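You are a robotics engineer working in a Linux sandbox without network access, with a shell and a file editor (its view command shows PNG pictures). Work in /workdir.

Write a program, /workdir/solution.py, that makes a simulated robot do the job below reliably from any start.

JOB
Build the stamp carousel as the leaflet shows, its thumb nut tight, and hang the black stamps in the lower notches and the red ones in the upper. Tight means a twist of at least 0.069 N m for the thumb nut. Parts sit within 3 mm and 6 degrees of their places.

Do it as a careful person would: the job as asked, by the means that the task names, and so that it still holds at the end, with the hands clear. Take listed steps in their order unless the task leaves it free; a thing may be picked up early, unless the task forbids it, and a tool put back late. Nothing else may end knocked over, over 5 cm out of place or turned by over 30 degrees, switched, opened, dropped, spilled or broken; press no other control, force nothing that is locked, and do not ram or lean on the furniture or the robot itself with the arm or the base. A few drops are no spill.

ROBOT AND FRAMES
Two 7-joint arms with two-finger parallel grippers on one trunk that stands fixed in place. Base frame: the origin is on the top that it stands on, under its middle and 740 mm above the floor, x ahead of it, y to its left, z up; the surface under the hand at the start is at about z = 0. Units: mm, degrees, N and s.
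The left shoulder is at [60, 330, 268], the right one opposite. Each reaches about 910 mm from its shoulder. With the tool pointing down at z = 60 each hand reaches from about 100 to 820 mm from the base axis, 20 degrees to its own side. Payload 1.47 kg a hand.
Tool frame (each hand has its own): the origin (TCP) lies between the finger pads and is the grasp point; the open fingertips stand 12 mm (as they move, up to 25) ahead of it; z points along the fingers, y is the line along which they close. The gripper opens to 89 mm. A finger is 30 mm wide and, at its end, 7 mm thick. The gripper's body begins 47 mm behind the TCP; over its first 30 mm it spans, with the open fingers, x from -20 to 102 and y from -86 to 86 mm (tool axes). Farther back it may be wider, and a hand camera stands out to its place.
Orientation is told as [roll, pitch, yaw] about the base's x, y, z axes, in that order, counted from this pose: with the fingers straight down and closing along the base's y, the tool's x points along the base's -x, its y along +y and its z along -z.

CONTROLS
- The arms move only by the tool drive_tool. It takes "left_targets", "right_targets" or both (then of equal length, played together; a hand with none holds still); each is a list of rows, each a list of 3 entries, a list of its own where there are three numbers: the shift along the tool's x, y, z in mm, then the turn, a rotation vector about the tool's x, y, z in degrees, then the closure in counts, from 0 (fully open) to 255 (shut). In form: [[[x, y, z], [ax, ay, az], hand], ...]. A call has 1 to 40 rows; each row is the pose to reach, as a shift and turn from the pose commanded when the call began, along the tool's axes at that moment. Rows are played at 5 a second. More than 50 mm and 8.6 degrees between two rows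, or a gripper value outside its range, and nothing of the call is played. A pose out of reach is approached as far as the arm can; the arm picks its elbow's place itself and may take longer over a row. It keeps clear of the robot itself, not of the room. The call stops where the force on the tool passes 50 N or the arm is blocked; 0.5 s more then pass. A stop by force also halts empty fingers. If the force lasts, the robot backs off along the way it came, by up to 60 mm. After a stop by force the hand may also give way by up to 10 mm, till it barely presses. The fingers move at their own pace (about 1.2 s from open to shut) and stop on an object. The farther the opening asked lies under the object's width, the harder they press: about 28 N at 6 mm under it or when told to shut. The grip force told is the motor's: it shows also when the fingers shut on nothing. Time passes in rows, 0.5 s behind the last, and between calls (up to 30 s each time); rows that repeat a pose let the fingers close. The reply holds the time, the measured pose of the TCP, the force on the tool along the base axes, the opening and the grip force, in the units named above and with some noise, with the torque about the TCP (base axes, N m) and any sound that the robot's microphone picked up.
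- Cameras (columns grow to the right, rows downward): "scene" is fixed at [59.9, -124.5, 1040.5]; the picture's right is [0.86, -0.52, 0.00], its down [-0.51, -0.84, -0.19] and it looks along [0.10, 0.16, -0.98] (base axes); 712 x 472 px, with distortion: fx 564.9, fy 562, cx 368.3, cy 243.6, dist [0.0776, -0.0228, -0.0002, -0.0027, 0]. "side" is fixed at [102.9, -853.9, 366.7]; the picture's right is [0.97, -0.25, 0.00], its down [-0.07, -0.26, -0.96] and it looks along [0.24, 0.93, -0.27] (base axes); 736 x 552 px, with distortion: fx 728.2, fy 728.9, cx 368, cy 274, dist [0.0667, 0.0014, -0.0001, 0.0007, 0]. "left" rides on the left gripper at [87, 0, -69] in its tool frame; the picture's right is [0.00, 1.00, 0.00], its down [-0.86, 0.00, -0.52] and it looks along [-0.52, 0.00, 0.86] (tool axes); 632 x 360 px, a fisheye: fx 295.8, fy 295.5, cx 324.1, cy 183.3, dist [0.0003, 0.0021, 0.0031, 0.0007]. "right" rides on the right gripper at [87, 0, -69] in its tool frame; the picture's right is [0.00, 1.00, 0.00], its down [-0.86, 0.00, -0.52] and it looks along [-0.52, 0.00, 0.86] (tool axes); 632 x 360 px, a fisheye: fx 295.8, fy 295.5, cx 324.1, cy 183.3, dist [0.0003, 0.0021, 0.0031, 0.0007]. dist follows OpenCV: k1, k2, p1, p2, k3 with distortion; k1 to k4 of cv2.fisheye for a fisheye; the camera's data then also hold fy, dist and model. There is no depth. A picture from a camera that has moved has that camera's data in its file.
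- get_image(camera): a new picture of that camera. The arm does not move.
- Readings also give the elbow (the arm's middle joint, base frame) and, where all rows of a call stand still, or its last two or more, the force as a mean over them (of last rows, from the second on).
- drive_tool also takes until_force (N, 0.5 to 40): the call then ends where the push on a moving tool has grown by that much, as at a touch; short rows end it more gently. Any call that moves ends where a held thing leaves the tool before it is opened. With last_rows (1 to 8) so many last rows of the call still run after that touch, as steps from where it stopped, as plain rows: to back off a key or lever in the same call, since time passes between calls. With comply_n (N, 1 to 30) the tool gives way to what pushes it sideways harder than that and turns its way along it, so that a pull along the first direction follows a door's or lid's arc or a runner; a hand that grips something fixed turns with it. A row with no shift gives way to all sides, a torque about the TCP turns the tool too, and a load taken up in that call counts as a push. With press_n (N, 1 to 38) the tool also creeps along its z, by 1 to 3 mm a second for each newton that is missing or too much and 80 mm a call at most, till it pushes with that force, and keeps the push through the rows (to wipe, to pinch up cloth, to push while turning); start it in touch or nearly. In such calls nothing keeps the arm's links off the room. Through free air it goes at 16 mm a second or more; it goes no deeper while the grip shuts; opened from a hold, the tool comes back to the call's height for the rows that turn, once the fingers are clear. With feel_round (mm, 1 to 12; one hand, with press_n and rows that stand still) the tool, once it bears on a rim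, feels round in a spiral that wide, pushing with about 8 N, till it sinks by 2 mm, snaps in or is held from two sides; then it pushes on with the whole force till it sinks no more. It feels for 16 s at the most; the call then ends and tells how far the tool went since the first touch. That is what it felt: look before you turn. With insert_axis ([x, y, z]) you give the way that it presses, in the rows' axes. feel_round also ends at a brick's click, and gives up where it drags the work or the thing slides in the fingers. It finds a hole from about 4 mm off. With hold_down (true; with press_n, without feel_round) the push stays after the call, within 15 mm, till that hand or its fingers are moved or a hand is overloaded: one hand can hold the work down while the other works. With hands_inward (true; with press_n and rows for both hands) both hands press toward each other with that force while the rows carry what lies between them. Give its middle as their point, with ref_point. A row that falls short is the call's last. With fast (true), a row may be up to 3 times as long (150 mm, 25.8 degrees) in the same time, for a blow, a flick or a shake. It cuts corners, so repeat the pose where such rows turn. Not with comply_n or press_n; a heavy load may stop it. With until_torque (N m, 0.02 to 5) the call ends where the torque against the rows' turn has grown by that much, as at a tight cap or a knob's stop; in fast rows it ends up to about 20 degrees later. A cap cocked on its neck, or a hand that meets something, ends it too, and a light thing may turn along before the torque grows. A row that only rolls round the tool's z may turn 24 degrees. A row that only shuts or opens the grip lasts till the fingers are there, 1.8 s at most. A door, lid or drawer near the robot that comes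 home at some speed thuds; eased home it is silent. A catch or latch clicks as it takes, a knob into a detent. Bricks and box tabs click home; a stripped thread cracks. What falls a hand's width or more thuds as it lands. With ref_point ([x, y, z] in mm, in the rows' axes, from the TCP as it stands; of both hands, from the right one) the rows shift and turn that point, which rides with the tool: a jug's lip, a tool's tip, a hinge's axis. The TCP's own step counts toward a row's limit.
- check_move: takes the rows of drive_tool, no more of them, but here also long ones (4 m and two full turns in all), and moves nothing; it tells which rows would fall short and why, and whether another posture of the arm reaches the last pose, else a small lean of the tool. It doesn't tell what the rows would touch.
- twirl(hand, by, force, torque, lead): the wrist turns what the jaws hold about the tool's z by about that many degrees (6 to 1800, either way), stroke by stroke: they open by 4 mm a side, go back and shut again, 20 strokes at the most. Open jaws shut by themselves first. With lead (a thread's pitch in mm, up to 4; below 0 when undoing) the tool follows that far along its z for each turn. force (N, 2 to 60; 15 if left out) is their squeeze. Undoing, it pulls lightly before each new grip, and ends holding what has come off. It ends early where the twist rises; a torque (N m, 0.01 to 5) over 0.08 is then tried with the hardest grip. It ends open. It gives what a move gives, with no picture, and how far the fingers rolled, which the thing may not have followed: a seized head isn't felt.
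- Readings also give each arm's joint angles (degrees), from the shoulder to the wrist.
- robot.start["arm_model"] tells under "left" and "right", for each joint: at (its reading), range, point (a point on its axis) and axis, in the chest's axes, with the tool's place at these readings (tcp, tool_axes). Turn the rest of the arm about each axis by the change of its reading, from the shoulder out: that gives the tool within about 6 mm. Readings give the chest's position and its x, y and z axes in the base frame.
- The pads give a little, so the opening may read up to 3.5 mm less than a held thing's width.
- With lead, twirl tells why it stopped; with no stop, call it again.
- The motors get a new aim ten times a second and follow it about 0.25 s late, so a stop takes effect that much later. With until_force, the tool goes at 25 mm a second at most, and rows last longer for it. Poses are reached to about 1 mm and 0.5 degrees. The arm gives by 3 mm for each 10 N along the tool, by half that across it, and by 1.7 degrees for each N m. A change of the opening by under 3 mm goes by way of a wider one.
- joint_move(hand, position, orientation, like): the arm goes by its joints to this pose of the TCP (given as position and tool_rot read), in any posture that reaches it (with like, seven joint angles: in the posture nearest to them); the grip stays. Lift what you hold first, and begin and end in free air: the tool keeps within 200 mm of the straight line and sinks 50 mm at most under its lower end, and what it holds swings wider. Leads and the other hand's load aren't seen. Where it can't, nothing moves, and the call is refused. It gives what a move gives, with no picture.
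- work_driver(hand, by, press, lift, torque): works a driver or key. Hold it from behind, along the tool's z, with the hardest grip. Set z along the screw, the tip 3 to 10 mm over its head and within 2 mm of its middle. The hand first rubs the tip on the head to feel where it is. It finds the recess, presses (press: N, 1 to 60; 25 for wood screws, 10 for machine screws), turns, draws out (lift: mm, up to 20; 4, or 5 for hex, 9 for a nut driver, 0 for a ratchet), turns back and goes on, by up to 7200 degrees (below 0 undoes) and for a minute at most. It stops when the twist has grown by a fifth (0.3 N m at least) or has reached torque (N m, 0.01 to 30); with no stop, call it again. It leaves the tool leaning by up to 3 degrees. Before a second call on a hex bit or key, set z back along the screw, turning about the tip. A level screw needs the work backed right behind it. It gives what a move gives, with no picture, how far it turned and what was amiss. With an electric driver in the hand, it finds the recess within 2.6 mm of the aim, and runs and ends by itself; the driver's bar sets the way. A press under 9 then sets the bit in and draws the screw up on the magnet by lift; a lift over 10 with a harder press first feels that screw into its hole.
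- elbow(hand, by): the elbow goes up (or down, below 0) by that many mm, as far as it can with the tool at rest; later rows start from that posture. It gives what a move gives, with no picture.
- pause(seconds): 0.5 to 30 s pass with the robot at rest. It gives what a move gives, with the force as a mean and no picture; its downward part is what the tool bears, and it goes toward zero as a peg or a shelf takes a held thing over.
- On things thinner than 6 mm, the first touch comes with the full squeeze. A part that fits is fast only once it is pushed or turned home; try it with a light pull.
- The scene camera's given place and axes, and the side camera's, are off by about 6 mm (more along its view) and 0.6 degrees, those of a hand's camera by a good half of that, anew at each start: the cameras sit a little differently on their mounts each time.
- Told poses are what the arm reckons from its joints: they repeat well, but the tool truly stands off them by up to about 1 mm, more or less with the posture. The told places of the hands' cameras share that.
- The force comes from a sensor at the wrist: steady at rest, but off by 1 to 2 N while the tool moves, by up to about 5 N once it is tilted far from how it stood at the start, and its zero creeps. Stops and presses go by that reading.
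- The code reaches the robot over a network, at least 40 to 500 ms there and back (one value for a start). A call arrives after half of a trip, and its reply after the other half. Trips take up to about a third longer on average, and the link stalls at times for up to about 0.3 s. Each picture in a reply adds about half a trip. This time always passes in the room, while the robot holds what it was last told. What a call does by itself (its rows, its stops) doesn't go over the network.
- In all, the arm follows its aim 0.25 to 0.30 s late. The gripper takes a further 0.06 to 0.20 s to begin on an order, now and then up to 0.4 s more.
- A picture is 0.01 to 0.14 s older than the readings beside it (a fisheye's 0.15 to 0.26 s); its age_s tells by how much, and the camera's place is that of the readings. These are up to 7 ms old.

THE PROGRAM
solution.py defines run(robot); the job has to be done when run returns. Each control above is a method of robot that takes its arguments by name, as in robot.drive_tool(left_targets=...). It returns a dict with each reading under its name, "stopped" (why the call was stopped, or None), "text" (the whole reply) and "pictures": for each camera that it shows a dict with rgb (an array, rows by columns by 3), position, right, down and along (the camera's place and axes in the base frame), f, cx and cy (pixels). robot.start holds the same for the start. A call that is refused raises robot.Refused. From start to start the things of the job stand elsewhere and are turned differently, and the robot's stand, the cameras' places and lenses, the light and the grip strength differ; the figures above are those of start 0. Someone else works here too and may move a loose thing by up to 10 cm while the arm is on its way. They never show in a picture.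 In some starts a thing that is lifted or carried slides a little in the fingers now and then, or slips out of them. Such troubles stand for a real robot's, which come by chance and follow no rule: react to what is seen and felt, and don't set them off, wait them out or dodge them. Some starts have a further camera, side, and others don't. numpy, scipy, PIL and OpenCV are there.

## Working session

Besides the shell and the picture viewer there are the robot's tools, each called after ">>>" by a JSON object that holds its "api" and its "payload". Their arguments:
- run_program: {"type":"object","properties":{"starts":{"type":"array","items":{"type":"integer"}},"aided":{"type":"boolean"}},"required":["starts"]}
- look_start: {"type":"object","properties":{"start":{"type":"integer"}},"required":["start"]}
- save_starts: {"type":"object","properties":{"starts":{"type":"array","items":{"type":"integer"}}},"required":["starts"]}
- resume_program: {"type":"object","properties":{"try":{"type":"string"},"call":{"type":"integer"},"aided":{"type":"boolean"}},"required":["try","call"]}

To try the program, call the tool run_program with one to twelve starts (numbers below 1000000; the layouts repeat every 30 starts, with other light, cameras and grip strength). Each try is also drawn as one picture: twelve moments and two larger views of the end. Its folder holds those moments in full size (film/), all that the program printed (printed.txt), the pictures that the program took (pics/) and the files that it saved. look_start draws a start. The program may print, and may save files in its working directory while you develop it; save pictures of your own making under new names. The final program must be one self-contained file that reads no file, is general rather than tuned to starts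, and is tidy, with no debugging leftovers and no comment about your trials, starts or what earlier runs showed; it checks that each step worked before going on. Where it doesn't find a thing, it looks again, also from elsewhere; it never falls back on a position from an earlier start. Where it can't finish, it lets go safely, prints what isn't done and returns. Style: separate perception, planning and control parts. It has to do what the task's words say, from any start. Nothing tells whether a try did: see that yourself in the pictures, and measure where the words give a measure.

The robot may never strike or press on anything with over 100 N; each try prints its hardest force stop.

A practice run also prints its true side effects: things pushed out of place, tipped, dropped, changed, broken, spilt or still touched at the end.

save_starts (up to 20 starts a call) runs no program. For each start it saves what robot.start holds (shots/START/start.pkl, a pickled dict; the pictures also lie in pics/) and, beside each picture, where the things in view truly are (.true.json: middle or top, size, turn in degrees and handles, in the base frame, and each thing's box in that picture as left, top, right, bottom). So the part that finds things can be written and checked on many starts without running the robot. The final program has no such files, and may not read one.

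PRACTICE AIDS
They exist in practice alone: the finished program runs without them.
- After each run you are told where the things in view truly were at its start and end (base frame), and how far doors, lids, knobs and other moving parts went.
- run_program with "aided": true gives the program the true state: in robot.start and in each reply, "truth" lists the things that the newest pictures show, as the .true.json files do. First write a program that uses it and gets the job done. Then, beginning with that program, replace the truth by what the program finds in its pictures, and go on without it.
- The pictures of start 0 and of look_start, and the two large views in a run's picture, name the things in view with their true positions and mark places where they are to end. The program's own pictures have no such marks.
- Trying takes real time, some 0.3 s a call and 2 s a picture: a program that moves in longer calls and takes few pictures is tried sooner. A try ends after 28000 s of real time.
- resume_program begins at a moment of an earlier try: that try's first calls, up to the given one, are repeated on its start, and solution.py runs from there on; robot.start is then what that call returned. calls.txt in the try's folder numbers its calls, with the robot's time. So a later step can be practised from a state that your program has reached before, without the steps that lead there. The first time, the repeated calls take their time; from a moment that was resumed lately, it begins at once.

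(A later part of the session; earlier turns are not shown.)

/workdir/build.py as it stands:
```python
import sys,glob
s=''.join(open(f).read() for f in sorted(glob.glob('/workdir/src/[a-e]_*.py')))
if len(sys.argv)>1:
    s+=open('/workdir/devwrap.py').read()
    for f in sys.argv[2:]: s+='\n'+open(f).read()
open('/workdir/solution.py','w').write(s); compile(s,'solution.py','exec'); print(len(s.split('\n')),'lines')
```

View /workdir/tmp/m.png

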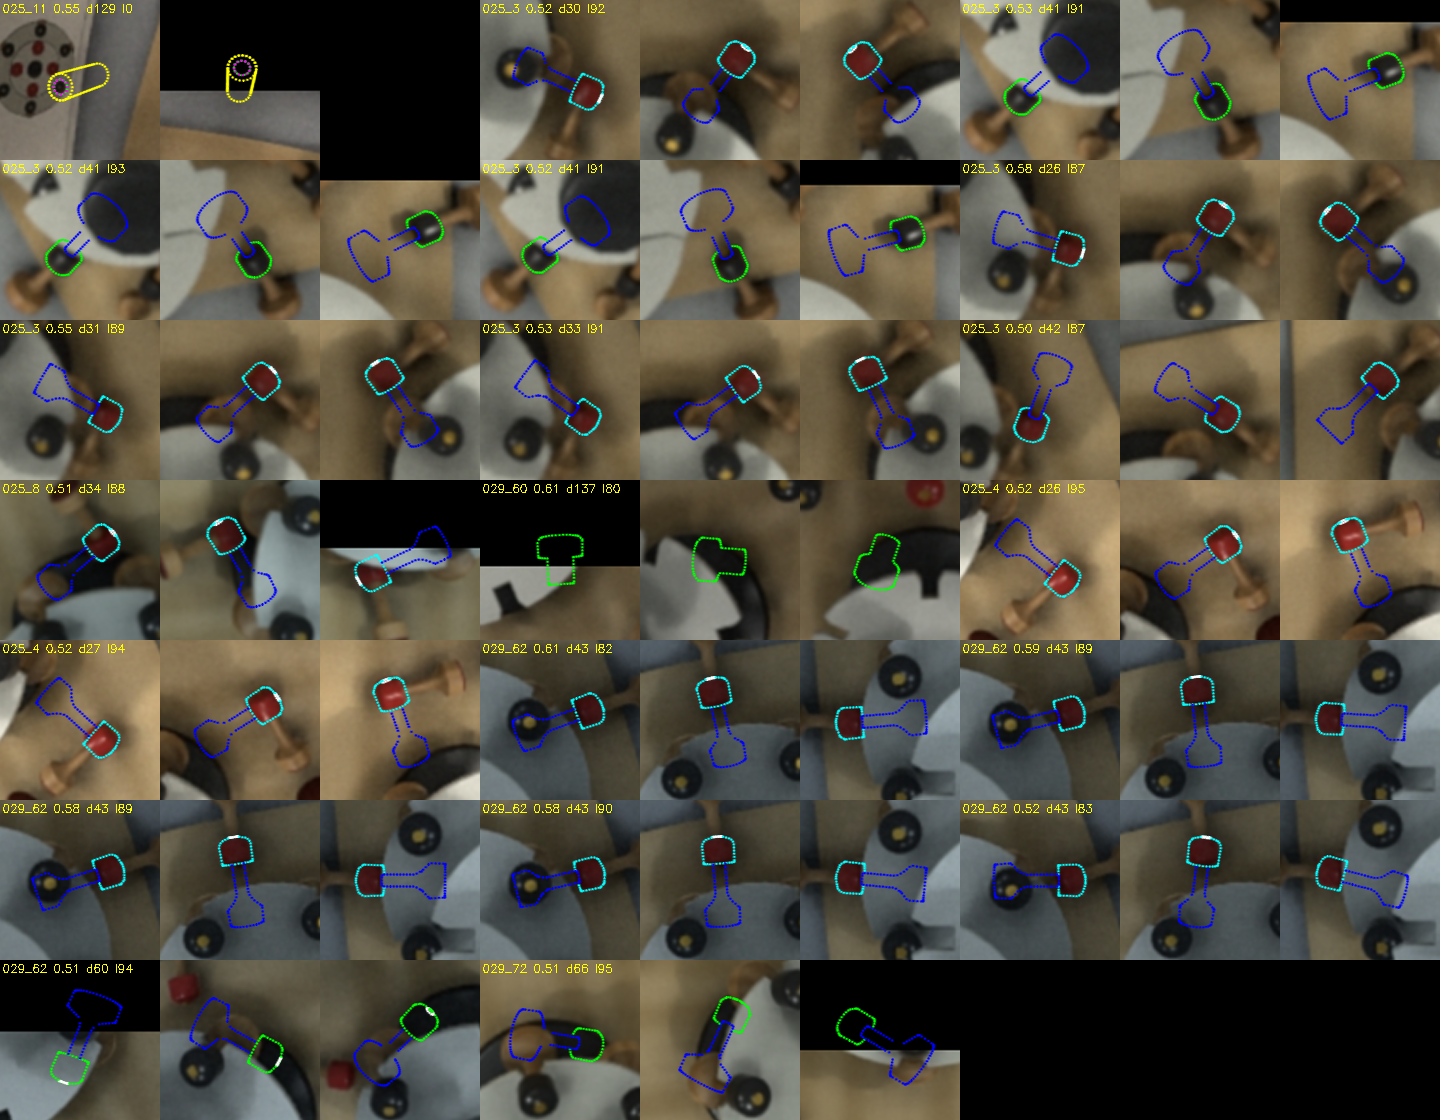

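```bash
cd /workdir && python3 build.py dev && cat tmp/ev.sh && cat tmp/fault1.py
```

```text
2107 lines
#!/bin/bash
# events of a run from the n-th FAULT on
grep -n -E "FAULT|Setback|Neither|Stopping|> choose|> find TAKEN|> truth|Error" runs/$1/log.txt | sed 's/ stamp//; s/Setback: the/SB/; s/ out of the fingers//' | awk -v a=${2:-0} -v b=${3:-999999} -F: '$1>=a && $1<=b' | cut -c1-170
MOST_STEPS, MOST_SETBACKS = 120, 24
_F={}
def FAULT(P,name,kw):
    arm=P.job.arm
    if not _F:
        seed=int(abs(P.start['left_position'][0]*10+P.start['right_position'][1]*1000))+SEED; rng=np.random.default_rng(seed)
        _F.update(rng=rng,stack=rng.random()<STACKY,cur=None,last=False,drops=0); print('FAULT mode stack' if _F['stack'] else 'FAULT mode stamps')
    if name!='drive_tool' or arm is None or arm.held is None: return None
    tag=_tag(); rng=_F['rng']
    if tag.endswith('fetch>pick'):
        stamp='stamp' in arm.held.shape.name
        p=(0.12 if stamp else 0.65) if _F['stack'] else (0.65 if stamp else 0)
        go=rng.random()<p and not _F['last'] and _F['drops']<6; _F['last']=go
        _F['cur']=rng.choice(['travel','travel','travel','end']) if go else None
        return None
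    if not _F['cur'] or 'set_down' in tag or 'tighten' in tag: return None
    if not (tag.endswith('travel') if _F['cur']=='travel' else tag.endswith(('slide_home','lower_onto_post'))): return None
    key=[k for k in kw if k.endswith('targets')][0]; rows=kw[key]; k=int(rng.integers(len(rows) if _F['cur']=='travel' else min(len(rows),4))); c=rows[0][2]
    rows=rows+[rows[-1]]*4; rows=rows[:k]+[[a,b,max(c-70,0)] for a,b,_ in rows[k:k+4]]
    _F['cur']=None; _F['drops']+=1
    P.r.drive_tool(**{key:rows[:40]}); r=P.r.drive_tool(**{key:[[[0,0,0],[0,0,0],c]]*3}); print('FAULT drop',arm.held.shape.name,tag,k)
    return r
SEED=0; STACKY=0.45
```

>>> {"api": "run_program", "payload": {"starts": [110,112,113,114,115,116,117,118,119,120,121,122], "aided": true}}

```text
start 110: the program ran to its end; ended at 1205 s after 816 calls; force stops 0; side effects: none; picture: runs/031_start110/film.png
truly, at the start (base frame, mm): carousel foot middle [295.0, -21.0, 107.0], turned -88.0 degrees; spacer sleeve middle [381.0, 87.0, 41.0], turned -88.0 degrees; large notched disc middle [321.0, 225.0, 17.0], turned -88.0 degrees; black rubber stamp middle [225.0, -149.0, 41.0], turned -88.0 degrees; black rubber stamp middle [229.0, -269.0, 41.0], turned -88.0 degrees; black rubber stamp middle [302.0, -206.0, 41.0], turned -88.0 degrees; black rubber stamp middle [307.0, -326.0, 41.0], turned -88.0 degrees; black rubber stamp middle [375.0, -143.0, 41.0], turned -88.0 degrees; black rubber stamp middle [379.0, -263.0, 41.0], turned -88.0 degrees; spacer sleeve middle [189.0, 280.0, 41.0], turned -88.0 degrees; small notched disc middle [220.0, 106.0, 17.0], turned -88.0 degrees; red rubber stamp middle [227.0, -209.0, 41.0], turned -88.0 degrees; red rubber stamp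 middle [232.0, -329.0, 41.0], turned -88.0 degrees; red rubber stamp middle [300.0, -146.0, 41.0], turned -88.0 degrees; red rubber stamp middle [304.0, -266.0, 41.0], turned -88.0 degrees; thumb nut middle [191.0, 210.0, 26.0], turned -88.0 degrees
truly, at the end (base frame, mm): carousel foot middle [296.0, -21.0, 107.0], turned -88.0 degrees; spacer sleeve middle [296.0, -21.0, 58.0], turned -88.0 degrees; large notched disc middle [296.0, -21.0, 100.0], turned -89.0 degrees; black rubber stamp middle [354.0, 14.0, 82.0], turned -56.0 degrees; black rubber stamp middle [237.0, -55.0, 82.0], turned 124.0 degrees; black rubber stamp middle [295.0, 47.0, 82.0], turned 4.0 degrees; black rubber stamp middle [297.0, -89.0, 82.0], turned -176.0 degrees; black rubber stamp middle [356.0, -53.0, 82.0], turned -116.0 degrees; black rubber stamp middle [236.0, 12.0, 82.0], turned 64.0 degrees; spacer sleeve middle [296.0, -21.0, 141.0], turned -58.0 degrees; small notched disc middle [296.0, -21.0, 183.0], turned -89.0 degrees; red rubber stamp middle [295.0, 17.0, 165.0], turned 56.0 degrees; red rubber stamp middle [296.0, -58.0, 165.0], turned -176.0 degrees; red rubber stamp middle [333.0, -21.0, 165.0], turned -79.0 degrees; red rubber stamp middle [259.0, -20.0, 165.0], turned 78.0 degrees; thumb nut middle [296.0, -21.0, 209.0], turned 176.0 degrees
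sim 1205.1 real 1241 cpu 54 calls 816; setbacks: 1 [] The carousel is built and all ten stamps hang.

start 112: the program ran to its end; ended at 1120 s after 728 calls; force stops 0; side effects: none; picture: runs/031_start112/film.png
truly, at the start (base frame, mm): carousel foot middle [279.0, -15.0, 107.0], turned -91.0 degrees; spacer sleeve middle [370.0, 89.0, 41.0], turned -91.0 degrees; large notched disc middle [316.0, 230.0, 17.0], turned -91.0 degrees; black rubber stamp middle [202.0, -139.0, 41.0], turned -91.0 degrees; black rubber stamp middle [201.0, -259.0, 41.0], turned -91.0 degrees; black rubber stamp middle [277.0, -200.0, 41.0], turned -91.0 degrees; black rubber stamp middle [276.0, -320.0, 41.0], turned -91.0 degrees; black rubber stamp middle [352.0, -140.0, 41.0], turned -91.0 degrees; black rubber stamp middle [351.0, -260.0, 41.0], turned -91.0 degrees; spacer sleeve middle [187.0, 291.0, 41.0], turned -91.0 degrees; small notched disc middle [210.0, 116.0, 17.0], turned -91.0 degrees; red rubber stamp middle [202.0, -199.0, 41.0], turned -91.0 degrees; red rubber stamp middle [201.0, -319.0, 41.0], turned -91.0 degrees; red rubber stamp middle [277.0, -140.0, 41.0], turned -91.0 degrees; red rubber stamp middle [276.0, -260.0, 41.0], turned -91.0 degrees; thumb nut middle [186.0, 221.0, 26.0], turned -91.0 degrees
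truly, at the end (base frame, mm): carousel foot middle [280.0, -14.0, 107.0], turned -91.0 degrees; spacer sleeve middle [280.0, -14.0, 58.0], turned -88.0 degrees; large notched disc middle [280.0, -14.0, 100.0], turned -92.0 degrees; black rubber stamp middle [282.0, 54.0, 82.0], turned -3.0 degrees; black rubber stamp middle [338.0, -49.0, 82.0], turned -123.0 degrees; black rubber stamp middle [222.0, 21.0, 82.0], turned 57.0 degrees; black rubber stamp middle [278.0, -82.0, 82.0], turned 177.0 degrees; black rubber stamp middle [341.0, 18.0, 82.0], turned -63.0 degrees; black rubber stamp middle [220.0, -46.0, 82.0], turned 117.0 degrees; spacer sleeve middle [280.0, -14.0, 141.0], turned -61.0 degrees; small notched disc middle [280.0, -14.0, 183.0], turned -93.0 degrees; red rubber stamp middle [282.0, 23.0, 165.0], turned -3.0 degrees; red rubber stamp middle [278.0, -51.0, 165.0], turned 176.0 degrees; red rubber stamp middle [317.0, -16.0, 165.0], turned -94.0 degrees; red rubber stamp middle [243.0, -12.0, 165.0], turned 86.0 degrees; thumb nut middle [280.0, -14.0, 209.0], turned 167.0 degrees
sim 1120.2 real 1194 cpu 44 calls 728; setbacks: 0 [] The carousel is built and all ten stamps hang.

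start 113: the program ran to its end; ended at 1196 s after 725 calls; force stops 0; side effects: none; picture: runs/031_start113/film.png
truly, at the start (base frame, mm): carousel foot middle [290.0, -15.0, 107.0], turned -88.0 degrees; spacer sleeve middle [377.0, 92.0, 41.0], turned -88.0 degrees; large notched disc middle [318.0, 231.0, 17.0], turned -88.0 degrees; black rubber stamp middle [218.0, -142.0, 41.0], turned -88.0 degrees; black rubber stamp middle [221.0, -262.0, 41.0], turned -88.0 degrees; black rubber stamp middle [295.0, -200.0, 41.0], turned -88.0 degrees; black rubber stamp middle [298.0, -320.0, 41.0], turned -88.0 degrees; black rubber stamp middle [368.0, -138.0, 41.0], turned -88.0 degrees; black rubber stamp middle [371.0, -258.0, 41.0], turned -88.0 degrees; spacer sleeve middle [186.0, 287.0, 41.0], turned -88.0 degrees; small notched disc middle [216.0, 113.0, 17.0], turned -88.0 degrees; red rubber stamp middle [220.0, -202.0, 41.0], turned -88.0 degrees; red rubber stamp middle [223.0, -322.0, 41.0], turned -88.0 degrees; red rubber stamp middle [293.0, -140.0, 41.0], turned -88.0 degrees; red rubber stamp middle [296.0, -260.0, 41.0], turned -88.0 degrees; thumb nut middle [188.0, 217.0, 26.0], turned -88.0 degrees
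truly, at the end (base frame, mm): carousel foot middle [290.0, -14.0, 107.0], turned -89.0 degrees; spacer sleeve middle [290.0, -14.0, 58.0], turned -89.0 degrees; large notched disc middle [290.0, -14.0, 100.0], turned -89.0 degrees; black rubber stamp middle [349.0, -47.0, 82.0], turned -117.0 degrees; black rubber stamp middle [230.0, 19.0, 82.0], turned 63.0 degrees; black rubber stamp middle [289.0, 54.0, 82.0], turned 2.0 degrees; black rubber stamp middle [291.0, -83.0, 82.0], turned -177.0 degrees; black rubber stamp middle [349.0, 20.0, 82.0], turned -58.0 degrees; black rubber stamp middle [230.0, -49.0, 82.0], turned 123.0 degrees; spacer sleeve middle [290.0, -14.0, 141.0], turned -60.0 degrees; small notched disc middle [290.0, -15.0, 183.0], turned -89.0 degrees; red rubber stamp middle [289.0, 23.0, 165.0], turned 2.0 degrees; red rubber stamp middle [290.0, -51.0, 165.0], turned -177.0 degrees; red rubber stamp middle [327.0, -14.0, 165.0], turned -87.0 degrees; red rubber stamp middle [253.0, -15.0, 165.0], turned 77.0 degrees; thumb nut middle [290.0, -14.0, 209.0], turned 172.0 degrees
sim 1195.5 real 1223 cpu 40 calls 725; setbacks: 0 [] The carousel is built and all ten stamps hang.

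start 114: the program ran to its end; ended at 1828 s after 1148 calls; force stops 0; side effects: none; picture: runs/031_start114/film.png
truly, at the start (base frame, mm): carousel foot middle [295.0, -22.0, 107.0], turned -90.0 degrees; spacer sleeve middle [384.0, 83.0, 41.0], turned -90.0 degrees; large notched disc middle [329.0, 223.0, 17.0], turned -90.0 degrees; black rubber stamp middle [220.0, -147.0, 41.0], turned -90.0 degrees; black rubber stamp middle [220.0, -267.0, 41.0], turned -90.0 degrees; black rubber stamp middle [295.0, -207.0, 41.0], turned -90.0 degrees; black rubber stamp middle [295.0, -327.0, 41.0], turned -90.0 degrees; black rubber stamp middle [370.0, -147.0, 41.0], turned -90.0 degrees; black rubber stamp middle [370.0, -267.0, 41.0], turned -90.0 degrees; spacer sleeve middle [199.0, 283.0, 41.0], turned -90.0 degrees; small notched disc middle [224.0, 108.0, 17.0], turned -90.0 degrees; red rubber stamp middle [220.0, -207.0, 41.0], turned -90.0 degrees; red rubber stamp middle [220.0, -327.0, 41.0], turned -90.0 degrees; red rubber stamp middle [295.0, -147.0, 41.0], turned -90.0 degrees; red rubber stamp middle [295.0, -267.0, 41.0], turned -90.0 degrees; thumb nut middle [199.0, 213.0, 26.0], turned -90.0 degrees
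truly, at the end (base frame, mm): carousel foot middle [298.0, -20.0, 107.0], turned -95.0 degrees; spacer sleeve middle [298.0, -19.0, 58.0], turned -93.0 degrees; large notched disc middle [299.0, -20.0, 100.0], turned -95.0 degrees; black rubber stamp middle [360.0, 9.0, 82.0], turned -72.0 degrees; black rubber stamp middle [237.0, -49.0, 82.0], turned 115.0 degrees; black rubber stamp middle [304.0, 48.0, 82.0], turned -5.0 degrees; black rubber stamp middle [294.0, -88.0, 82.0], turned 141.0 degrees; black rubber stamp middle [356.0, -60.0, 82.0], turned -119.0 degrees; black rubber stamp middle [243.0, 20.0, 82.0], turned 55.0 degrees; spacer sleeve middle [298.0, -21.0, 141.0], turned -83.0 degrees; small notched disc middle [299.0, -20.0, 183.0], turned -95.0 degrees; red rubber stamp middle [302.0, 17.0, 165.0], turned -5.0 degrees; red rubber stamp middle [295.0, -57.0, 165.0], turned 175.0 degrees; red rubber stamp middle [335.0, -23.0, 165.0], turned -95.0 degrees; red rubber stamp middle [262.0, -17.0, 165.0], turned 85.0 degrees; thumb nut middle [298.0, -20.0, 209.0], turned 163.0 degrees
sim 1828.1 real 1886 cpu 152 calls 1148; setbacks: 3 ['the thumb nut is not where it was.'] The carousel is built and all ten stamps hang.

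start 115: the program ran to its end; ended at 1798 s after 963 calls; force stops 0; side effects: none; picture: runs/031_start115/film.png
truly, at the start (base frame, mm): carousel foot middle [310.0, -19.0, 107.0], turned -92.0 degrees; spacer sleeve middle [403.0, 83.0, 41.0], turned -92.0 degrees; large notched disc middle [353.0, 225.0, 17.0], turned -92.0 degrees; black rubber stamp middle [231.0, -141.0, 41.0], turned -92.0 degrees; black rubber stamp middle [227.0, -261.0, 41.0], turned -92.0 degrees; black rubber stamp middle [304.0, -204.0, 41.0], turned -92.0 degrees; black rubber stamp middle [300.0, -324.0, 41.0], turned -92.0 degrees; black rubber stamp middle [381.0, -146.0, 41.0], turned -92.0 degrees; black rubber stamp middle [377.0, -266.0, 41.0], turned -92.0 degrees; spacer sleeve middle [225.0, 289.0, 41.0], turned -92.0 degrees; small notched disc middle [244.0, 113.0, 17.0], turned -92.0 degrees; red rubber stamp middle [229.0, -201.0, 41.0], turned -92.0 degrees; red rubber stamp middle [225.0, -321.0, 41.0], turned -92.0 degrees; red rubber stamp middle [306.0, -144.0, 41.0], turned -92.0 degrees; red rubber stamp middle [302.0, -264.0, 41.0], turned -92.0 degrees; thumb nut middle [223.0, 219.0, 26.0], turned -92.0 degrees
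truly, at the end (base frame, mm): carousel foot middle [310.0, -18.0, 107.0], turned -93.0 degrees; spacer sleeve middle [310.0, -18.0, 58.0], turned -88.0 degrees; large notched disc middle [309.0, -18.0, 100.0], turned -94.0 degrees; black rubber stamp middle [371.0, 11.0, 82.0], turned -67.0 degrees; black rubber stamp middle [248.0, -48.0, 82.0], turned 113.0 degrees; black rubber stamp middle [253.0, 19.0, 82.0], turned 53.0 degrees; black rubber stamp middle [304.0, -87.0, 82.0], turned 173.0 degrees; black rubber stamp middle [315.0, 50.0, 82.0], turned -7.0 degrees; black rubber stamp middle [365.0, -57.0, 82.0], turned -127.0 degrees; spacer sleeve middle [310.0, -19.0, 141.0], turned -80.0 degrees; small notched disc middle [309.0, -18.0, 183.0], turned -95.0 degrees; red rubber stamp middle [307.0, -55.0, 165.0], turned -23.0 degrees; red rubber stamp middle [273.0, -15.0, 165.0], turned 83.0 degrees; red rubber stamp middle [347.0, -22.0, 165.0], turned -98.0 degrees; red rubber stamp middle [313.0, 19.0, 165.0], turned -6.0 degrees; thumb nut middle [310.0, -18.0, 209.0], turned 167.0 degrees
sim 1797.6 real 1737 cpu 95 calls 963; setbacks: 3 [] The carousel is built and all ten stamps hang.

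start 116: the program ran to its end; ended at 1236 s after 780 calls; force stops 0; side effects: none; picture: runs/031_start116/film.png
truly, at the start (base frame, mm): carousel foot middle [290.0, -21.0, 107.0], turned -89.0 degrees; spacer sleeve middle [377.0, 86.0, 41.0], turned -89.0 degrees; large notched disc middle [319.0, 225.0, 17.0], turned -89.0 degrees; black rubber stamp middle [218.0, -148.0, 41.0], turned -89.0 degrees; black rubber stamp middle [221.0, -268.0, 41.0], turned -89.0 degrees; black rubber stamp middle [295.0, -206.0, 41.0], turned -89.0 degrees; black rubber stamp middle [298.0, -326.0, 41.0], turned -89.0 degrees; black rubber stamp middle [368.0, -144.0, 41.0], turned -89.0 degrees; black rubber stamp middle [371.0, -264.0, 41.0], turned -89.0 degrees; spacer sleeve middle [187.0, 282.0, 41.0], turned -89.0 degrees; small notched disc middle [217.0, 107.0, 17.0], turned -89.0 degrees; red rubber stamp middle [220.0, -208.0, 41.0], turned -89.0 degrees; red rubber stamp middle [223.0, -328.0, 41.0], turned -89.0 degrees; red rubber stamp middle [293.0, -146.0, 41.0], turned -89.0 degrees; red rubber stamp middle [296.0, -266.0, 41.0], turned -89.0 degrees; thumb nut middle [189.0, 212.0, 26.0], turned -89.0 degrees
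truly, at the end (base frame, mm): carousel foot middle [291.0, -20.0, 107.0], turned -90.0 degrees; spacer sleeve middle [290.0, -20.0, 58.0], turned -90.0 degrees; large notched disc middle [291.0, -20.0, 100.0], turned -92.0 degrees; black rubber stamp middle [351.0, 11.0, 82.0], turned -61.0 degrees; black rubber stamp middle [231.0, -52.0, 82.0], turned 135.0 degrees; black rubber stamp middle [294.0, 48.0, 82.0], turned 0.0 degrees; black rubber stamp middle [290.0, -89.0, 82.0], turned 180.0 degrees; black rubber stamp middle [349.0, -56.0, 82.0], turned -121.0 degrees; black rubber stamp middle [233.0, 16.0, 82.0], turned 59.0 degrees; spacer sleeve middle [290.0, -20.0, 141.0], turned -59.0 degrees; small notched disc middle [291.0, -20.0, 183.0], turned -92.0 degrees; red rubber stamp middle [293.0, 17.0, 165.0], turned 0.0 degrees; red rubber stamp middle [290.0, -58.0, 165.0], turned -180.0 degrees; red rubber stamp middle [327.0, -21.0, 165.0], turned -90.0 degrees; red rubber stamp middle [253.0, -19.0, 165.0], turned 89.0 degrees; thumb nut middle [291.0, -20.0, 209.0], turned 170.0 degrees
sim 1235.9 real 1309 cpu 51 calls 780; setbacks: 1 ['the thumb nut is not where it was.'] The carousel is built and all ten stamps hang.

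start 117: the program ran to its end; ended at 1579 s after 976 calls; force stops 0; side effects: none; picture: runs/031_start117/film.png
truly, at the start (base frame, mm): carousel foot middle [277.0, -19.0, 107.0], turned -88.0 degrees; spacer sleeve middle [363.0, 89.0, 41.0], turned -88.0 degrees; large notched disc middle [304.0, 227.0, 17.0], turned -88.0 degrees; black rubber stamp middle [206.0, -146.0, 41.0], turned -88.0 degrees; black rubber stamp middle [209.0, -266.0, 41.0], turned -88.0 degrees; black rubber stamp middle [282.0, -204.0, 41.0], turned -88.0 degrees; black rubber stamp middle [286.0, -324.0, 41.0], turned -88.0 degrees; black rubber stamp middle [355.0, -142.0, 41.0], turned -88.0 degrees; black rubber stamp middle [359.0, -262.0, 41.0], turned -88.0 degrees; spacer sleeve middle [172.0, 283.0, 41.0], turned -88.0 degrees; small notched disc middle [203.0, 109.0, 17.0], turned -88.0 degrees; red rubber stamp middle [207.0, -206.0, 41.0], turned -88.0 degrees; red rubber stamp middle [211.0, -326.0, 41.0], turned -88.0 degrees; red rubber stamp middle [281.0, -144.0, 41.0], turned -88.0 degrees; red rubber stamp middle [284.0, -264.0, 41.0], turned -88.0 degrees; thumb nut middle [174.0, 213.0, 26.0], turned -88.0 degrees
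truly, at the end (base frame, mm): carousel foot middle [277.0, -19.0, 107.0], turned -89.0 degrees; spacer sleeve middle [277.0, -19.0, 58.0], turned -89.0 degrees; large notched disc middle [276.0, -18.0, 100.0], turned -89.0 degrees; black rubber stamp middle [335.0, -52.0, 82.0], turned -118.0 degrees; black rubber stamp middle [216.0, 16.0, 82.0], turned 68.0 degrees; black rubber stamp middle [275.0, 50.0, 82.0], turned 3.0 degrees; black rubber stamp middle [277.0, -87.0, 82.0], turned -172.0 degrees; black rubber stamp middle [335.0, 16.0, 82.0], turned -57.0 degrees; black rubber stamp middle [217.0, -53.0, 82.0], turned 138.0 degrees; spacer sleeve middle [277.0, -18.0, 141.0], turned -29.0 degrees; small notched disc middle [276.0, -18.0, 183.0], turned -87.0 degrees; red rubber stamp middle [274.0, 18.0, 165.0], turned 5.0 degrees; red rubber stamp middle [279.0, -56.0, 165.0], turned -46.0 degrees; red rubber stamp middle [313.0, -17.0, 165.0], turned -85.0 degrees; red rubber stamp middle [238.0, -20.0, 165.0], turned 79.0 degrees; thumb nut middle [277.0, -19.0, 209.0], turned 172.0 degrees
sim 1578.8 real 1548 cpu 79 calls 976; setbacks: 1 [] The carousel is built and all ten stamps hang.

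start 118: the program ran to its end; ended at 1366 s after 820 calls; force stops 0; side effects: none; picture: runs/031_start118/film.png
truly, at the start (base frame, mm): carousel foot middle [300.0, -15.0, 107.0], turned -90.0 degrees; spacer sleeve middle [390.0, 90.0, 41.0], turned -90.0 degrees; large notched disc middle [335.0, 230.0, 17.0], turned -90.0 degrees; black rubber stamp middle [225.0, -140.0, 41.0], turned -90.0 degrees; black rubber stamp middle [225.0, -260.0, 41.0], turned -90.0 degrees; black rubber stamp middle [300.0, -200.0, 41.0], turned -90.0 degrees; black rubber stamp middle [300.0, -320.0, 41.0], turned -90.0 degrees; black rubber stamp middle [375.0, -140.0, 41.0], turned -90.0 degrees; black rubber stamp middle [375.0, -260.0, 41.0], turned -90.0 degrees; spacer sleeve middle [205.0, 290.0, 41.0], turned -90.0 degrees; small notched disc middle [230.0, 115.0, 17.0], turned -90.0 degrees; red rubber stamp middle [225.0, -200.0, 41.0], turned -90.0 degrees; red rubber stamp middle [225.0, -320.0, 41.0], turned -90.0 degrees; red rubber stamp middle [300.0, -140.0, 41.0], turned -90.0 degrees; red rubber stamp middle [300.0, -260.0, 41.0], turned -90.0 degrees; thumb nut middle [205.0, 220.0, 26.0], turned -90.0 degrees
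truly, at the end (base frame, mm): carousel foot middle [300.0, -14.0, 107.0], turned -91.0 degrees; spacer sleeve middle [301.0, -14.0, 58.0], turned -89.0 degrees; large notched disc middle [300.0, -14.0, 100.0], turned -92.0 degrees; black rubber stamp middle [360.0, 17.0, 82.0], turned -62.0 degrees; black rubber stamp middle [239.0, -46.0, 82.0], turned 119.0 degrees; black rubber stamp middle [242.0, 22.0, 82.0], turned 58.0 degrees; black rubber stamp middle [297.0, -82.0, 82.0], turned 177.0 degrees; black rubber stamp middle [302.0, 54.0, 82.0], turned -2.0 degrees; black rubber stamp middle [357.0, -51.0, 82.0], turned -122.0 degrees; spacer sleeve middle [300.0, -14.0, 141.0], turned -77.0 degrees; small notched disc middle [300.0, -14.0, 183.0], turned -92.0 degrees; red rubber stamp middle [299.0, -52.0, 165.0], turned 148.0 degrees; red rubber stamp middle [263.0, -13.0, 165.0], turned 88.0 degrees; red rubber stamp middle [338.0, -16.0, 165.0], turned -92.0 degrees; red rubber stamp middle [301.0, 23.0, 165.0], turned -2.0 degrees; thumb nut middle [300.0, -14.0, 209.0], turned 170.0 degrees
sim 1366.3 real 1432 cpu 65 calls 820; setbacks: 1 [] The carousel is built and all ten stamps hang.

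start 119: the program ran to its end; ended at 1200 s after 773 calls; force stops 0; side effects: none; picture: runs/031_start119/film.png
truly, at the start (base frame, mm): carousel foot middle [282.0, -21.0, 107.0], turned -91.0 degrees; spacer sleeve middle [374.0, 82.0, 41.0], turned -91.0 degrees; large notched disc middle [323.0, 223.0, 17.0], turned -91.0 degrees; black rubber stamp middle [204.0, -144.0, 41.0], turned -91.0 degrees; black rubber stamp middle [201.0, -264.0, 41.0], turned -91.0 degrees; black rubber stamp middle [277.0, -206.0, 41.0], turned -91.0 degrees; black rubber stamp middle [274.0, -326.0, 41.0], turned -91.0 degrees; black rubber stamp middle [354.0, -147.0, 41.0], turned -91.0 degrees; black rubber stamp middle [351.0, -267.0, 41.0], turned -91.0 degrees; spacer sleeve middle [194.0, 287.0, 41.0], turned -91.0 degrees; small notched disc middle [215.0, 111.0, 17.0], turned -91.0 degrees; red rubber stamp middle [202.0, -204.0, 41.0], turned -91.0 degrees; red rubber stamp middle [199.0, -324.0, 41.0], turned -91.0 degrees; red rubber stamp middle [279.0, -146.0, 41.0], turned -91.0 degrees; red rubber stamp middle [276.0, -266.0, 41.0], turned -91.0 degrees; thumb nut middle [192.0, 217.0, 26.0], turned -91.0 degrees
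truly, at the end (base frame, mm): carousel foot middle [282.0, -21.0, 107.0], turned -93.0 degrees; spacer sleeve middle [282.0, -20.0, 58.0], turned -90.0 degrees; large notched disc middle [283.0, -21.0, 100.0], turned -93.0 degrees; black rubber stamp middle [286.0, 48.0, 82.0], turned -4.0 degrees; black rubber stamp middle [339.0, -58.0, 82.0], turned -125.0 degrees; black rubber stamp middle [226.0, 16.0, 82.0], turned 55.0 degrees; black rubber stamp middle [279.0, -88.0, 82.0], turned 176.0 degrees; black rubber stamp middle [343.0, 10.0, 82.0], turned -65.0 degrees; black rubber stamp middle [222.0, -51.0, 82.0], turned 130.0 degrees; spacer sleeve middle [283.0, -20.0, 141.0], turned -79.0 degrees; small notched disc middle [283.0, -21.0, 183.0], turned -93.0 degrees; red rubber stamp middle [285.0, 16.0, 165.0], turned -5.0 degrees; red rubber stamp middle [281.0, -57.0, 165.0], turned 176.0 degrees; red rubber stamp middle [320.0, -23.0, 165.0], turned -95.0 degrees; red rubber stamp middle [246.0, -19.0, 165.0], turned 86.0 degrees; thumb nut middle [282.0, -21.0, 209.0], turned 167.0 degrees
sim 1200.1 real 1347 cpu 54 calls 773; setbacks: 1 ['the large disc is not where it was.'] The carousel is built and all ten stamps hang.

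start 120: the program ran to its end; ended at 1214 s after 740 calls; force stops 0; side effects: none; picture: runs/031_start120/film.png
truly, at the start (base frame, mm): carousel foot middle [271.0, -16.0, 107.0], turned -87.0 degrees; spacer sleeve middle [356.0, 93.0, 41.0], turned -87.0 degrees; large notched disc middle [294.0, 230.0, 17.0], turned -87.0 degrees; black rubber stamp middle [202.0, -145.0, 41.0], turned -87.0 degrees; black rubber stamp middle [208.0, -264.0, 41.0], turned -87.0 degrees; black rubber stamp middle [280.0, -201.0, 41.0], turned -87.0 degrees; black rubber stamp middle [285.0, -321.0, 41.0], turned -87.0 degrees; black rubber stamp middle [352.0, -137.0, 41.0], turned -87.0 degrees; black rubber stamp middle [357.0, -257.0, 41.0], turned -87.0 degrees; spacer sleeve middle [161.0, 284.0, 41.0], turned -87.0 degrees; small notched disc middle [195.0, 110.0, 17.0], turned -87.0 degrees; red rubber stamp middle [205.0, -205.0, 41.0], turned -87.0 degrees; red rubber stamp middle [210.0, -324.0, 41.0], turned -87.0 degrees; red rubber stamp middle [277.0, -141.0, 41.0], turned -87.0 degrees; red rubber stamp middle [282.0, -261.0, 41.0], turned -87.0 degrees; thumb nut middle [165.0, 214.0, 26.0], turned -87.0 degrees
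truly, at the end (base frame, mm): carousel foot middle [271.0, -16.0, 107.0], turned -88.0 degrees; spacer sleeve middle [271.0, -15.0, 58.0], turned -89.0 degrees; large notched disc middle [271.0, -16.0, 100.0], turned -88.0 degrees; black rubber stamp middle [329.0, 20.0, 82.0], turned -56.0 degrees; black rubber stamp middle [213.0, -51.0, 82.0], turned 139.0 degrees; black rubber stamp middle [269.0, 52.0, 82.0], turned 4.0 degrees; black rubber stamp middle [274.0, -84.0, 82.0], turned -175.0 degrees; black rubber stamp middle [331.0, -48.0, 82.0], turned -115.0 degrees; black rubber stamp middle [211.0, 17.0, 82.0], turned 65.0 degrees; spacer sleeve middle [272.0, -16.0, 141.0], turned -12.0 degrees; small notched disc middle [272.0, -16.0, 183.0], turned -87.0 degrees; red rubber stamp middle [270.0, 22.0, 165.0], turned 6.0 degrees; red rubber stamp middle [274.0, -53.0, 165.0], turned -174.0 degrees; red rubber stamp middle [308.0, -13.0, 165.0], turned -84.0 degrees; red rubber stamp middle [235.0, -18.0, 165.0], turned 80.0 degrees; thumb nut middle [271.0, -16.0, 209.0], turned 173.0 degrees
sim 1214.2 real 1226 cpu 43 calls 740; setbacks: 0 [] The carousel is built and all ten stamps hang.

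start 121: the program ran to its end; ended at 1343 s after 773 calls; force stops 0; side effects: none; picture: runs/031_start121/film.png
truly, at the start (base frame, mm): carousel foot middle [298.0, -14.0, 107.0], turned -91.0 degrees; spacer sleeve middle [389.0, 90.0, 41.0], turned -91.0 degrees; large notched disc middle [336.0, 231.0, 17.0], turned -91.0 degrees; black rubber stamp middle [221.0, -138.0, 41.0], turned -91.0 degrees; black rubber stamp middle [219.0, -258.0, 41.0], turned -91.0 degrees; black rubber stamp middle [295.0, -199.0, 41.0], turned -91.0 degrees; black rubber stamp middle [293.0, -319.0, 41.0], turned -91.0 degrees; black rubber stamp middle [371.0, -140.0, 41.0], turned -91.0 degrees; black rubber stamp middle [369.0, -260.0, 41.0], turned -91.0 degrees; spacer sleeve middle [207.0, 293.0, 41.0], turned -91.0 degrees; small notched disc middle [229.0, 117.0, 17.0], turned -91.0 degrees; red rubber stamp middle [220.0, -198.0, 41.0], turned -91.0 degrees; red rubber stamp middle [218.0, -318.0, 41.0], turned -91.0 degrees; red rubber stamp middle [296.0, -139.0, 41.0], turned -91.0 degrees; red rubber stamp middle [294.0, -259.0, 41.0], turned -91.0 degrees; thumb nut middle [206.0, 223.0, 26.0], turned -91.0 degrees
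truly, at the end (base frame, mm): carousel foot middle [298.0, -13.0, 107.0], turned -92.0 degrees; spacer sleeve middle [298.0, -12.0, 58.0], turned -90.0 degrees; large notched disc middle [299.0, -12.0, 100.0], turned -93.0 degrees; black rubber stamp middle [360.0, 19.0, 82.0], turned -71.0 degrees; black rubber stamp middle [239.0, -44.0, 82.0], turned 116.0 degrees; black rubber stamp middle [302.0, 55.0, 82.0], turned -4.0 degrees; black rubber stamp middle [296.0, -80.0, 82.0], turned 176.0 degrees; black rubber stamp middle [357.0, -49.0, 82.0], turned -133.0 degrees; black rubber stamp middle [242.0, 25.0, 82.0], turned 57.0 degrees; spacer sleeve middle [299.0, -13.0, 141.0], turned -62.0 degrees; small notched disc middle [299.0, -13.0, 183.0], turned -93.0 degrees; red rubber stamp middle [301.0, 24.0, 165.0], turned -4.0 degrees; red rubber stamp middle [298.0, -51.0, 165.0], turned 163.0 degrees; red rubber stamp middle [336.0, -15.0, 165.0], turned -98.0 degrees; red rubber stamp middle [262.0, -12.0, 165.0], turned 86.0 degrees; thumb nut middle [298.0, -13.0, 209.0], turned 169.0 degrees
sim 1342.9 real 1372 cpu 43 calls 773; setbacks: 0 [] The carousel is built and all ten stamps hang.

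start 122: the program ran to its end; ended at 1590 s after 937 calls; force stops 0; side effects: none; picture: runs/031_start122/film.png
truly, at the start (base frame, mm): carousel foot middle [325.0, -11.0, 107.0], turned -89.0 degrees; spacer sleeve middle [413.0, 95.0, 41.0], turned -89.0 degrees; large notched disc middle [356.0, 234.0, 17.0], turned -89.0 degrees; black rubber stamp middle [252.0, -137.0, 41.0], turned -89.0 degrees; black rubber stamp middle [254.0, -257.0, 41.0], turned -89.0 degrees; black rubber stamp middle [328.0, -196.0, 41.0], turned -89.0 degrees; black rubber stamp middle [330.0, -316.0, 41.0], turned -89.0 degrees; black rubber stamp middle [402.0, -135.0, 41.0], turned -89.0 degrees; black rubber stamp middle [404.0, -255.0, 41.0], turned -89.0 degrees; spacer sleeve middle [225.0, 292.0, 41.0], turned -89.0 degrees; small notched disc middle [253.0, 118.0, 17.0], turned -89.0 degrees; red rubber stamp middle [253.0, -197.0, 41.0], turned -89.0 degrees; red rubber stamp middle [255.0, -317.0, 41.0], turned -89.0 degrees; red rubber stamp middle [327.0, -136.0, 41.0], turned -89.0 degrees; red rubber stamp middle [329.0, -256.0, 41.0], turned -89.0 degrees; thumb nut middle [226.0, 222.0, 26.0], turned -89.0 degrees
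truly, at the end (base frame, mm): carousel foot middle [325.0, -11.0, 107.0], turned -90.0 degrees; spacer sleeve middle [325.0, -11.0, 58.0], turned -88.0 degrees; large notched disc middle [326.0, -10.0, 100.0], turned -92.0 degrees; black rubber stamp middle [385.0, 23.0, 82.0], turned -61.0 degrees; black rubber stamp middle [266.0, -43.0, 82.0], turned 120.0 degrees; black rubber stamp middle [328.0, 58.0, 82.0], turned -1.0 degrees; black rubber stamp middle [324.0, -78.0, 82.0], turned 171.0 degrees; black rubber stamp middle [384.0, -46.0, 82.0], turned -121.0 degrees; black rubber stamp middle [268.0, 25.0, 82.0], turned 60.0 degrees; spacer sleeve middle [325.0, -10.0, 141.0], turned -75.0 degrees; small notched disc middle [325.0, -11.0, 183.0], turned -92.0 degrees; red rubber stamp middle [326.0, 27.0, 165.0], turned 0.0 degrees; red rubber stamp middle [204.0, 388.0, -687.0], turned 147.0 degrees; red rubber stamp middle [363.0, -11.0, 165.0], turned -91.0 degrees; red rubber stamp middle [288.0, -9.0, 165.0], turned 89.0 degrees; thumb nut middle [325.0, -11.0, 209.0], turned 178.0 degrees
sim 1589.8 real 1638 cpu 122 calls 937; setbacks: 1 [] Not done: 1 red stamp(s) not hung.
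```

```bash
cd /workdir; for s in 110 114 115 117 118 122; do echo "== $s"; grep -n -B2 "slipped" runs/031_start$s/log.txt | sed 's/ q [-0-9,]*//' | cut -c1-230; grep -n -E "Setback|> find TAKEN|> truth" runs/031_start$s/log.txt | cut -c1-150; done
```

```text
== 110
649-615 959.6 r drive 144.9,-26.4,217.8,-141.1,14.6 F -0.8,-0.7,-0.4 Tz -0.02 g 23.9 
650-616 962.4 r drive 220.1,88.6,218.2,-108.4,15.1 F -0.2,-0.7,-0.4 Tz 0.0 g 16.8 STOP heard: thud stopped in row 12 (right hand): the held thing left the tool; the commanded pose is now the measured one
651:Setback: the red stamp slipped out of the fingers.
542:  > find TAKEN 0.91 389,-180,41 red s e=-0.3,0.9,-0.4
544:  > truth []
651:Setback: the red stamp slipped out of the fingers.
671:  > find TAKEN 0.94 182,49,41 red s e=-0.7,0.8,-0.4
673:  > truth []
== 114
691-657 1105.8 r drive 296.1,-327.1,122.1,-179.9,15.1 F 1.6,-1.3,0.9 Tz -0.04 g 24.1 
692-659 1111.6 r drive 289.8,-134.4,135.4,-274.7,15.5 F 1.3,-0.6,0.7 Tz 0.08 g 17.3 STOP stopped in row 20 (right hand): the held thing left the tool; the commanded pose is now the measured one
693:Setback: the black stamp slipped out of the fingers.
--
955-933 check NO right hand would fall short: row 7, 8, 9, 10, 11, 12, 13 (row 7: the arm would meet the robot's body; short by 1.0 mm and 132.0 degrees; another posture of the arm reaches the last pose)
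956-935 1526.4 r drive 264.5,179.7,75.1,-169.6,0.0 F 0.4,0.0,0.5 Tz 0.02 g 17.3 STOP stopped in row 21 (right hand): the held thing left the tool; the commanded pose is now the measured one
957:Setback: the black stamp slipped out of the fingers.
237:Setback: the thumb nut is not where it was.
250:  > find TAKEN 0.90 273,245,19 thumb e=-0.2,-0.3,-2.9 l73/71
256:  > truth [('thumb', [273.0, 245.0, 22.0], 71, -72.0)]
308:  > find TAKEN 0.88 299,234,25 thumb e=-0.2,0.6,-0.8
317:  > truth []
657:  > find TAKEN 0.88 363,-185,41 red s e=0.1,-0.3,-0.4
659:  > truth []
693:Setback: the black stamp slipped out of the fingers.
839:  > find TAKEN 0.59 280,-87,27 black e=-0.4,-0.4,-3.0 l81/83
841:  > truth [('black', [280.0, -87.0, 30.0], 83, -179.0)]
893:  > find TAKEN 0.72 262,175,21 black e=-0.1,0.3,-1.7 l94/97
899:  > truth [('black', [262.0, 175.0, 23.0], 97, 153.0)]
957:Setback: the black stamp slipped out of the fingers.
968:  > find TAKEN 0.80 315,163,41 black e=-0.4,-0.6,-0.4
970:  > truth []
== 115
190-210 378.4 l drive 245.0,114.9,38.5,255.2,4.8 F -0.1,0.2,-0.1 Tz 0.0 g 23.0 
191-211 379.9 l drive 244.4,115.4,78.6,255.2,5.0 F -0.4,0.3,-0.2 Tz 0.01 g 18.2 
192:Setback: the small disc slipped out of the fingers.
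--
707-661 1271.1 r drive 230.9,-200.9,122.1,-180.2,15.1 F 0.9,-0.4,-0.7 Tz -0.01 g 24.0 
708-663 1274.0 r drive 230.7,-200.8,210.3,-180.1,14.8 F 0.4,-0.8,-0.3 Tz -0.04 g 16.6 STOP stopped in row 8 (right hand): the held thing left the tool; the commanded pose is now the measured one
709:Setback: the red stamp slipped out of the fingers.
--
882-821 1549.3 r drive 298.3,-219.1,79.0,-30.3,-49.6 F 1.1,-0.9,-0.6 Tz -0.03 g 23.0 
883-823 1550.9 r drive 298.1,-218.8,78.6,-30.3,-49.6 F 0.9,-1.0,-0.5 Tz -0.04 g 16.6 STOP stopped in row 1 (right hand): the held thing left the tool; the commanded pose is now the measured one
884:Setback: the red stamp slipped out of the fingers.
192:Setback: the small disc slipped out of the fingers.
206:  > find TAKEN 0.95 244,113,16 small e=0.3,0.0,-0.7 y0.5
217:  > truth []
601:  > find TAKEN 0.91 382,-187,41 red s e=-0.1,0.6,-0.4
603:  > truth []
709:Setback: the red stamp slipped out of the fingers.
720:  > find TAKEN 0.69 178,-180,15 red s e=-0.3,-0.1,-1.8 l101/101
724:  > truth [('red r', [178.0, -180.0, 17.0], 101, -115.0)]
844:  > find TAKEN 0.80 272,-203,18 red s e=-0.3,0.7,-1.6 l91/91
849:  > truth [('red r', [272.0, -204.0, 20.0], 91, 59.0)]
884:Setback: the red stamp slipped out of the fingers.
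895:  > find TAKEN 0.81 268,-201,20 red s e=-0.2,0.1,-1.2 l92/91
899:  > truth [('red r', [268.0, -201.0, 21.0], 91, 59.0)]
946:  > find TAKEN 0.91 292,-215,41 red s e=-0.2,-0.4,-0.4
948:  > truth []
== 117
745-697 1163.2 r drive 213.0,-325.7,122.0,-180.0,15.0 F 0.5,-0.8,-0.2 Tz -0.02 g 23.9 
746-699 1167.4 r drive 241.8,-229.2,218.4,-217.3,15.1 F 0.6,-0.4,-0.1 Tz 0.03 g 17.3 STOP heard: thud stopped in row 16 (right hand): the held thing left the tool; the commanded pose is now the measured one
747:Setback: the red stamp slipped out of the fingers.
562:  > find TAKEN 0.92 361,-181,41 red s e=-0.2,0.4,-0.4
564:  > truth []
747:Setback: the red stamp slipped out of the fingers.
758:  > find TAKEN 0.70 169,-273,18 red s e=-1.4,-0.0,-2.0 l92/92
762:  > truth [('red r', [170.0, -273.0, 20.0], 92, -111.0)]
841:  > find TAKEN 0.76 255,-265,19 red s e=-0.9,0.4,-1.7 l87/91
846:  > truth [('red r', [256.0, -265.0, 21.0], 91, -110.0)]
895:  > find TAKEN 0.78 255,-253,18 red s e=-1.0,0.5,-2.1 l91/91
899:  > truth [('red r', [256.0, -254.0, 20.0], 91, 60.0)]
951:  > find TAKEN 0.86 284,-263,41 red s e=-0.0,-0.1,-0.4
953:  > truth []
== 118
652-617 1055.1 r drive 225.7,-198.5,122.8,-179.9,15.4 F 0.4,0.1,-0.6 Tz -0.01 g 23.9 
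653-619 1060.1 r drive 146.7,-63.6,217.5,-152.4,15.3 F 0.3,0.3,-0.2 Tz 0.0 g 17.1 STOP heard: thud stopped in row 21 (right hand): the held thing left the tool; the commanded pose is now the measured one
654:Setback: the red stamp slipped out of the fingers.
546:  > find TAKEN 0.92 375,-179,41 red s e=-0.5,1.1,-0.4
548:  > truth []
654:Setback: the red stamp slipped out of the fingers.
675:  > find TAKEN 0.67 90,-130,10 red s e=-0.8,-0.1,-2.6 l91/91
680:  > truth [('red r', [91.0, -130.0, 13.0], 91, -77.0)]
800:  > find TAKEN 0.93 265,-207,41 red s e=-0.4,1.4,-0.4
802:  > truth []
== 122
728-680 1172.1 r drive 256.6,-317.5,122.1,-180.1,15.1 F 0.1,0.6,-0.3 Tz 0.04 g 24.0 
729-682 1178.5 r drive 323.2,-95.0,219.3,-271.3,15.2 F -0.2,0.6,0.3 Tz 0.0 g 17.2 STOP heard: thud stopped in row 25 (right hand): the held thing left the tool; the commanded pose is now the measured one
730:Setback: the red stamp slipped out of the fingers.
549:  > find TAKEN 0.91 409,-172,41 red s e=-0.1,-0.2,-0.4
551:  > truth []
730:Setback: the red stamp slipped out of the fingers.
882:  > truth [('red r', [204.0, 388.0, -687.0], 91, 147.0)]
```

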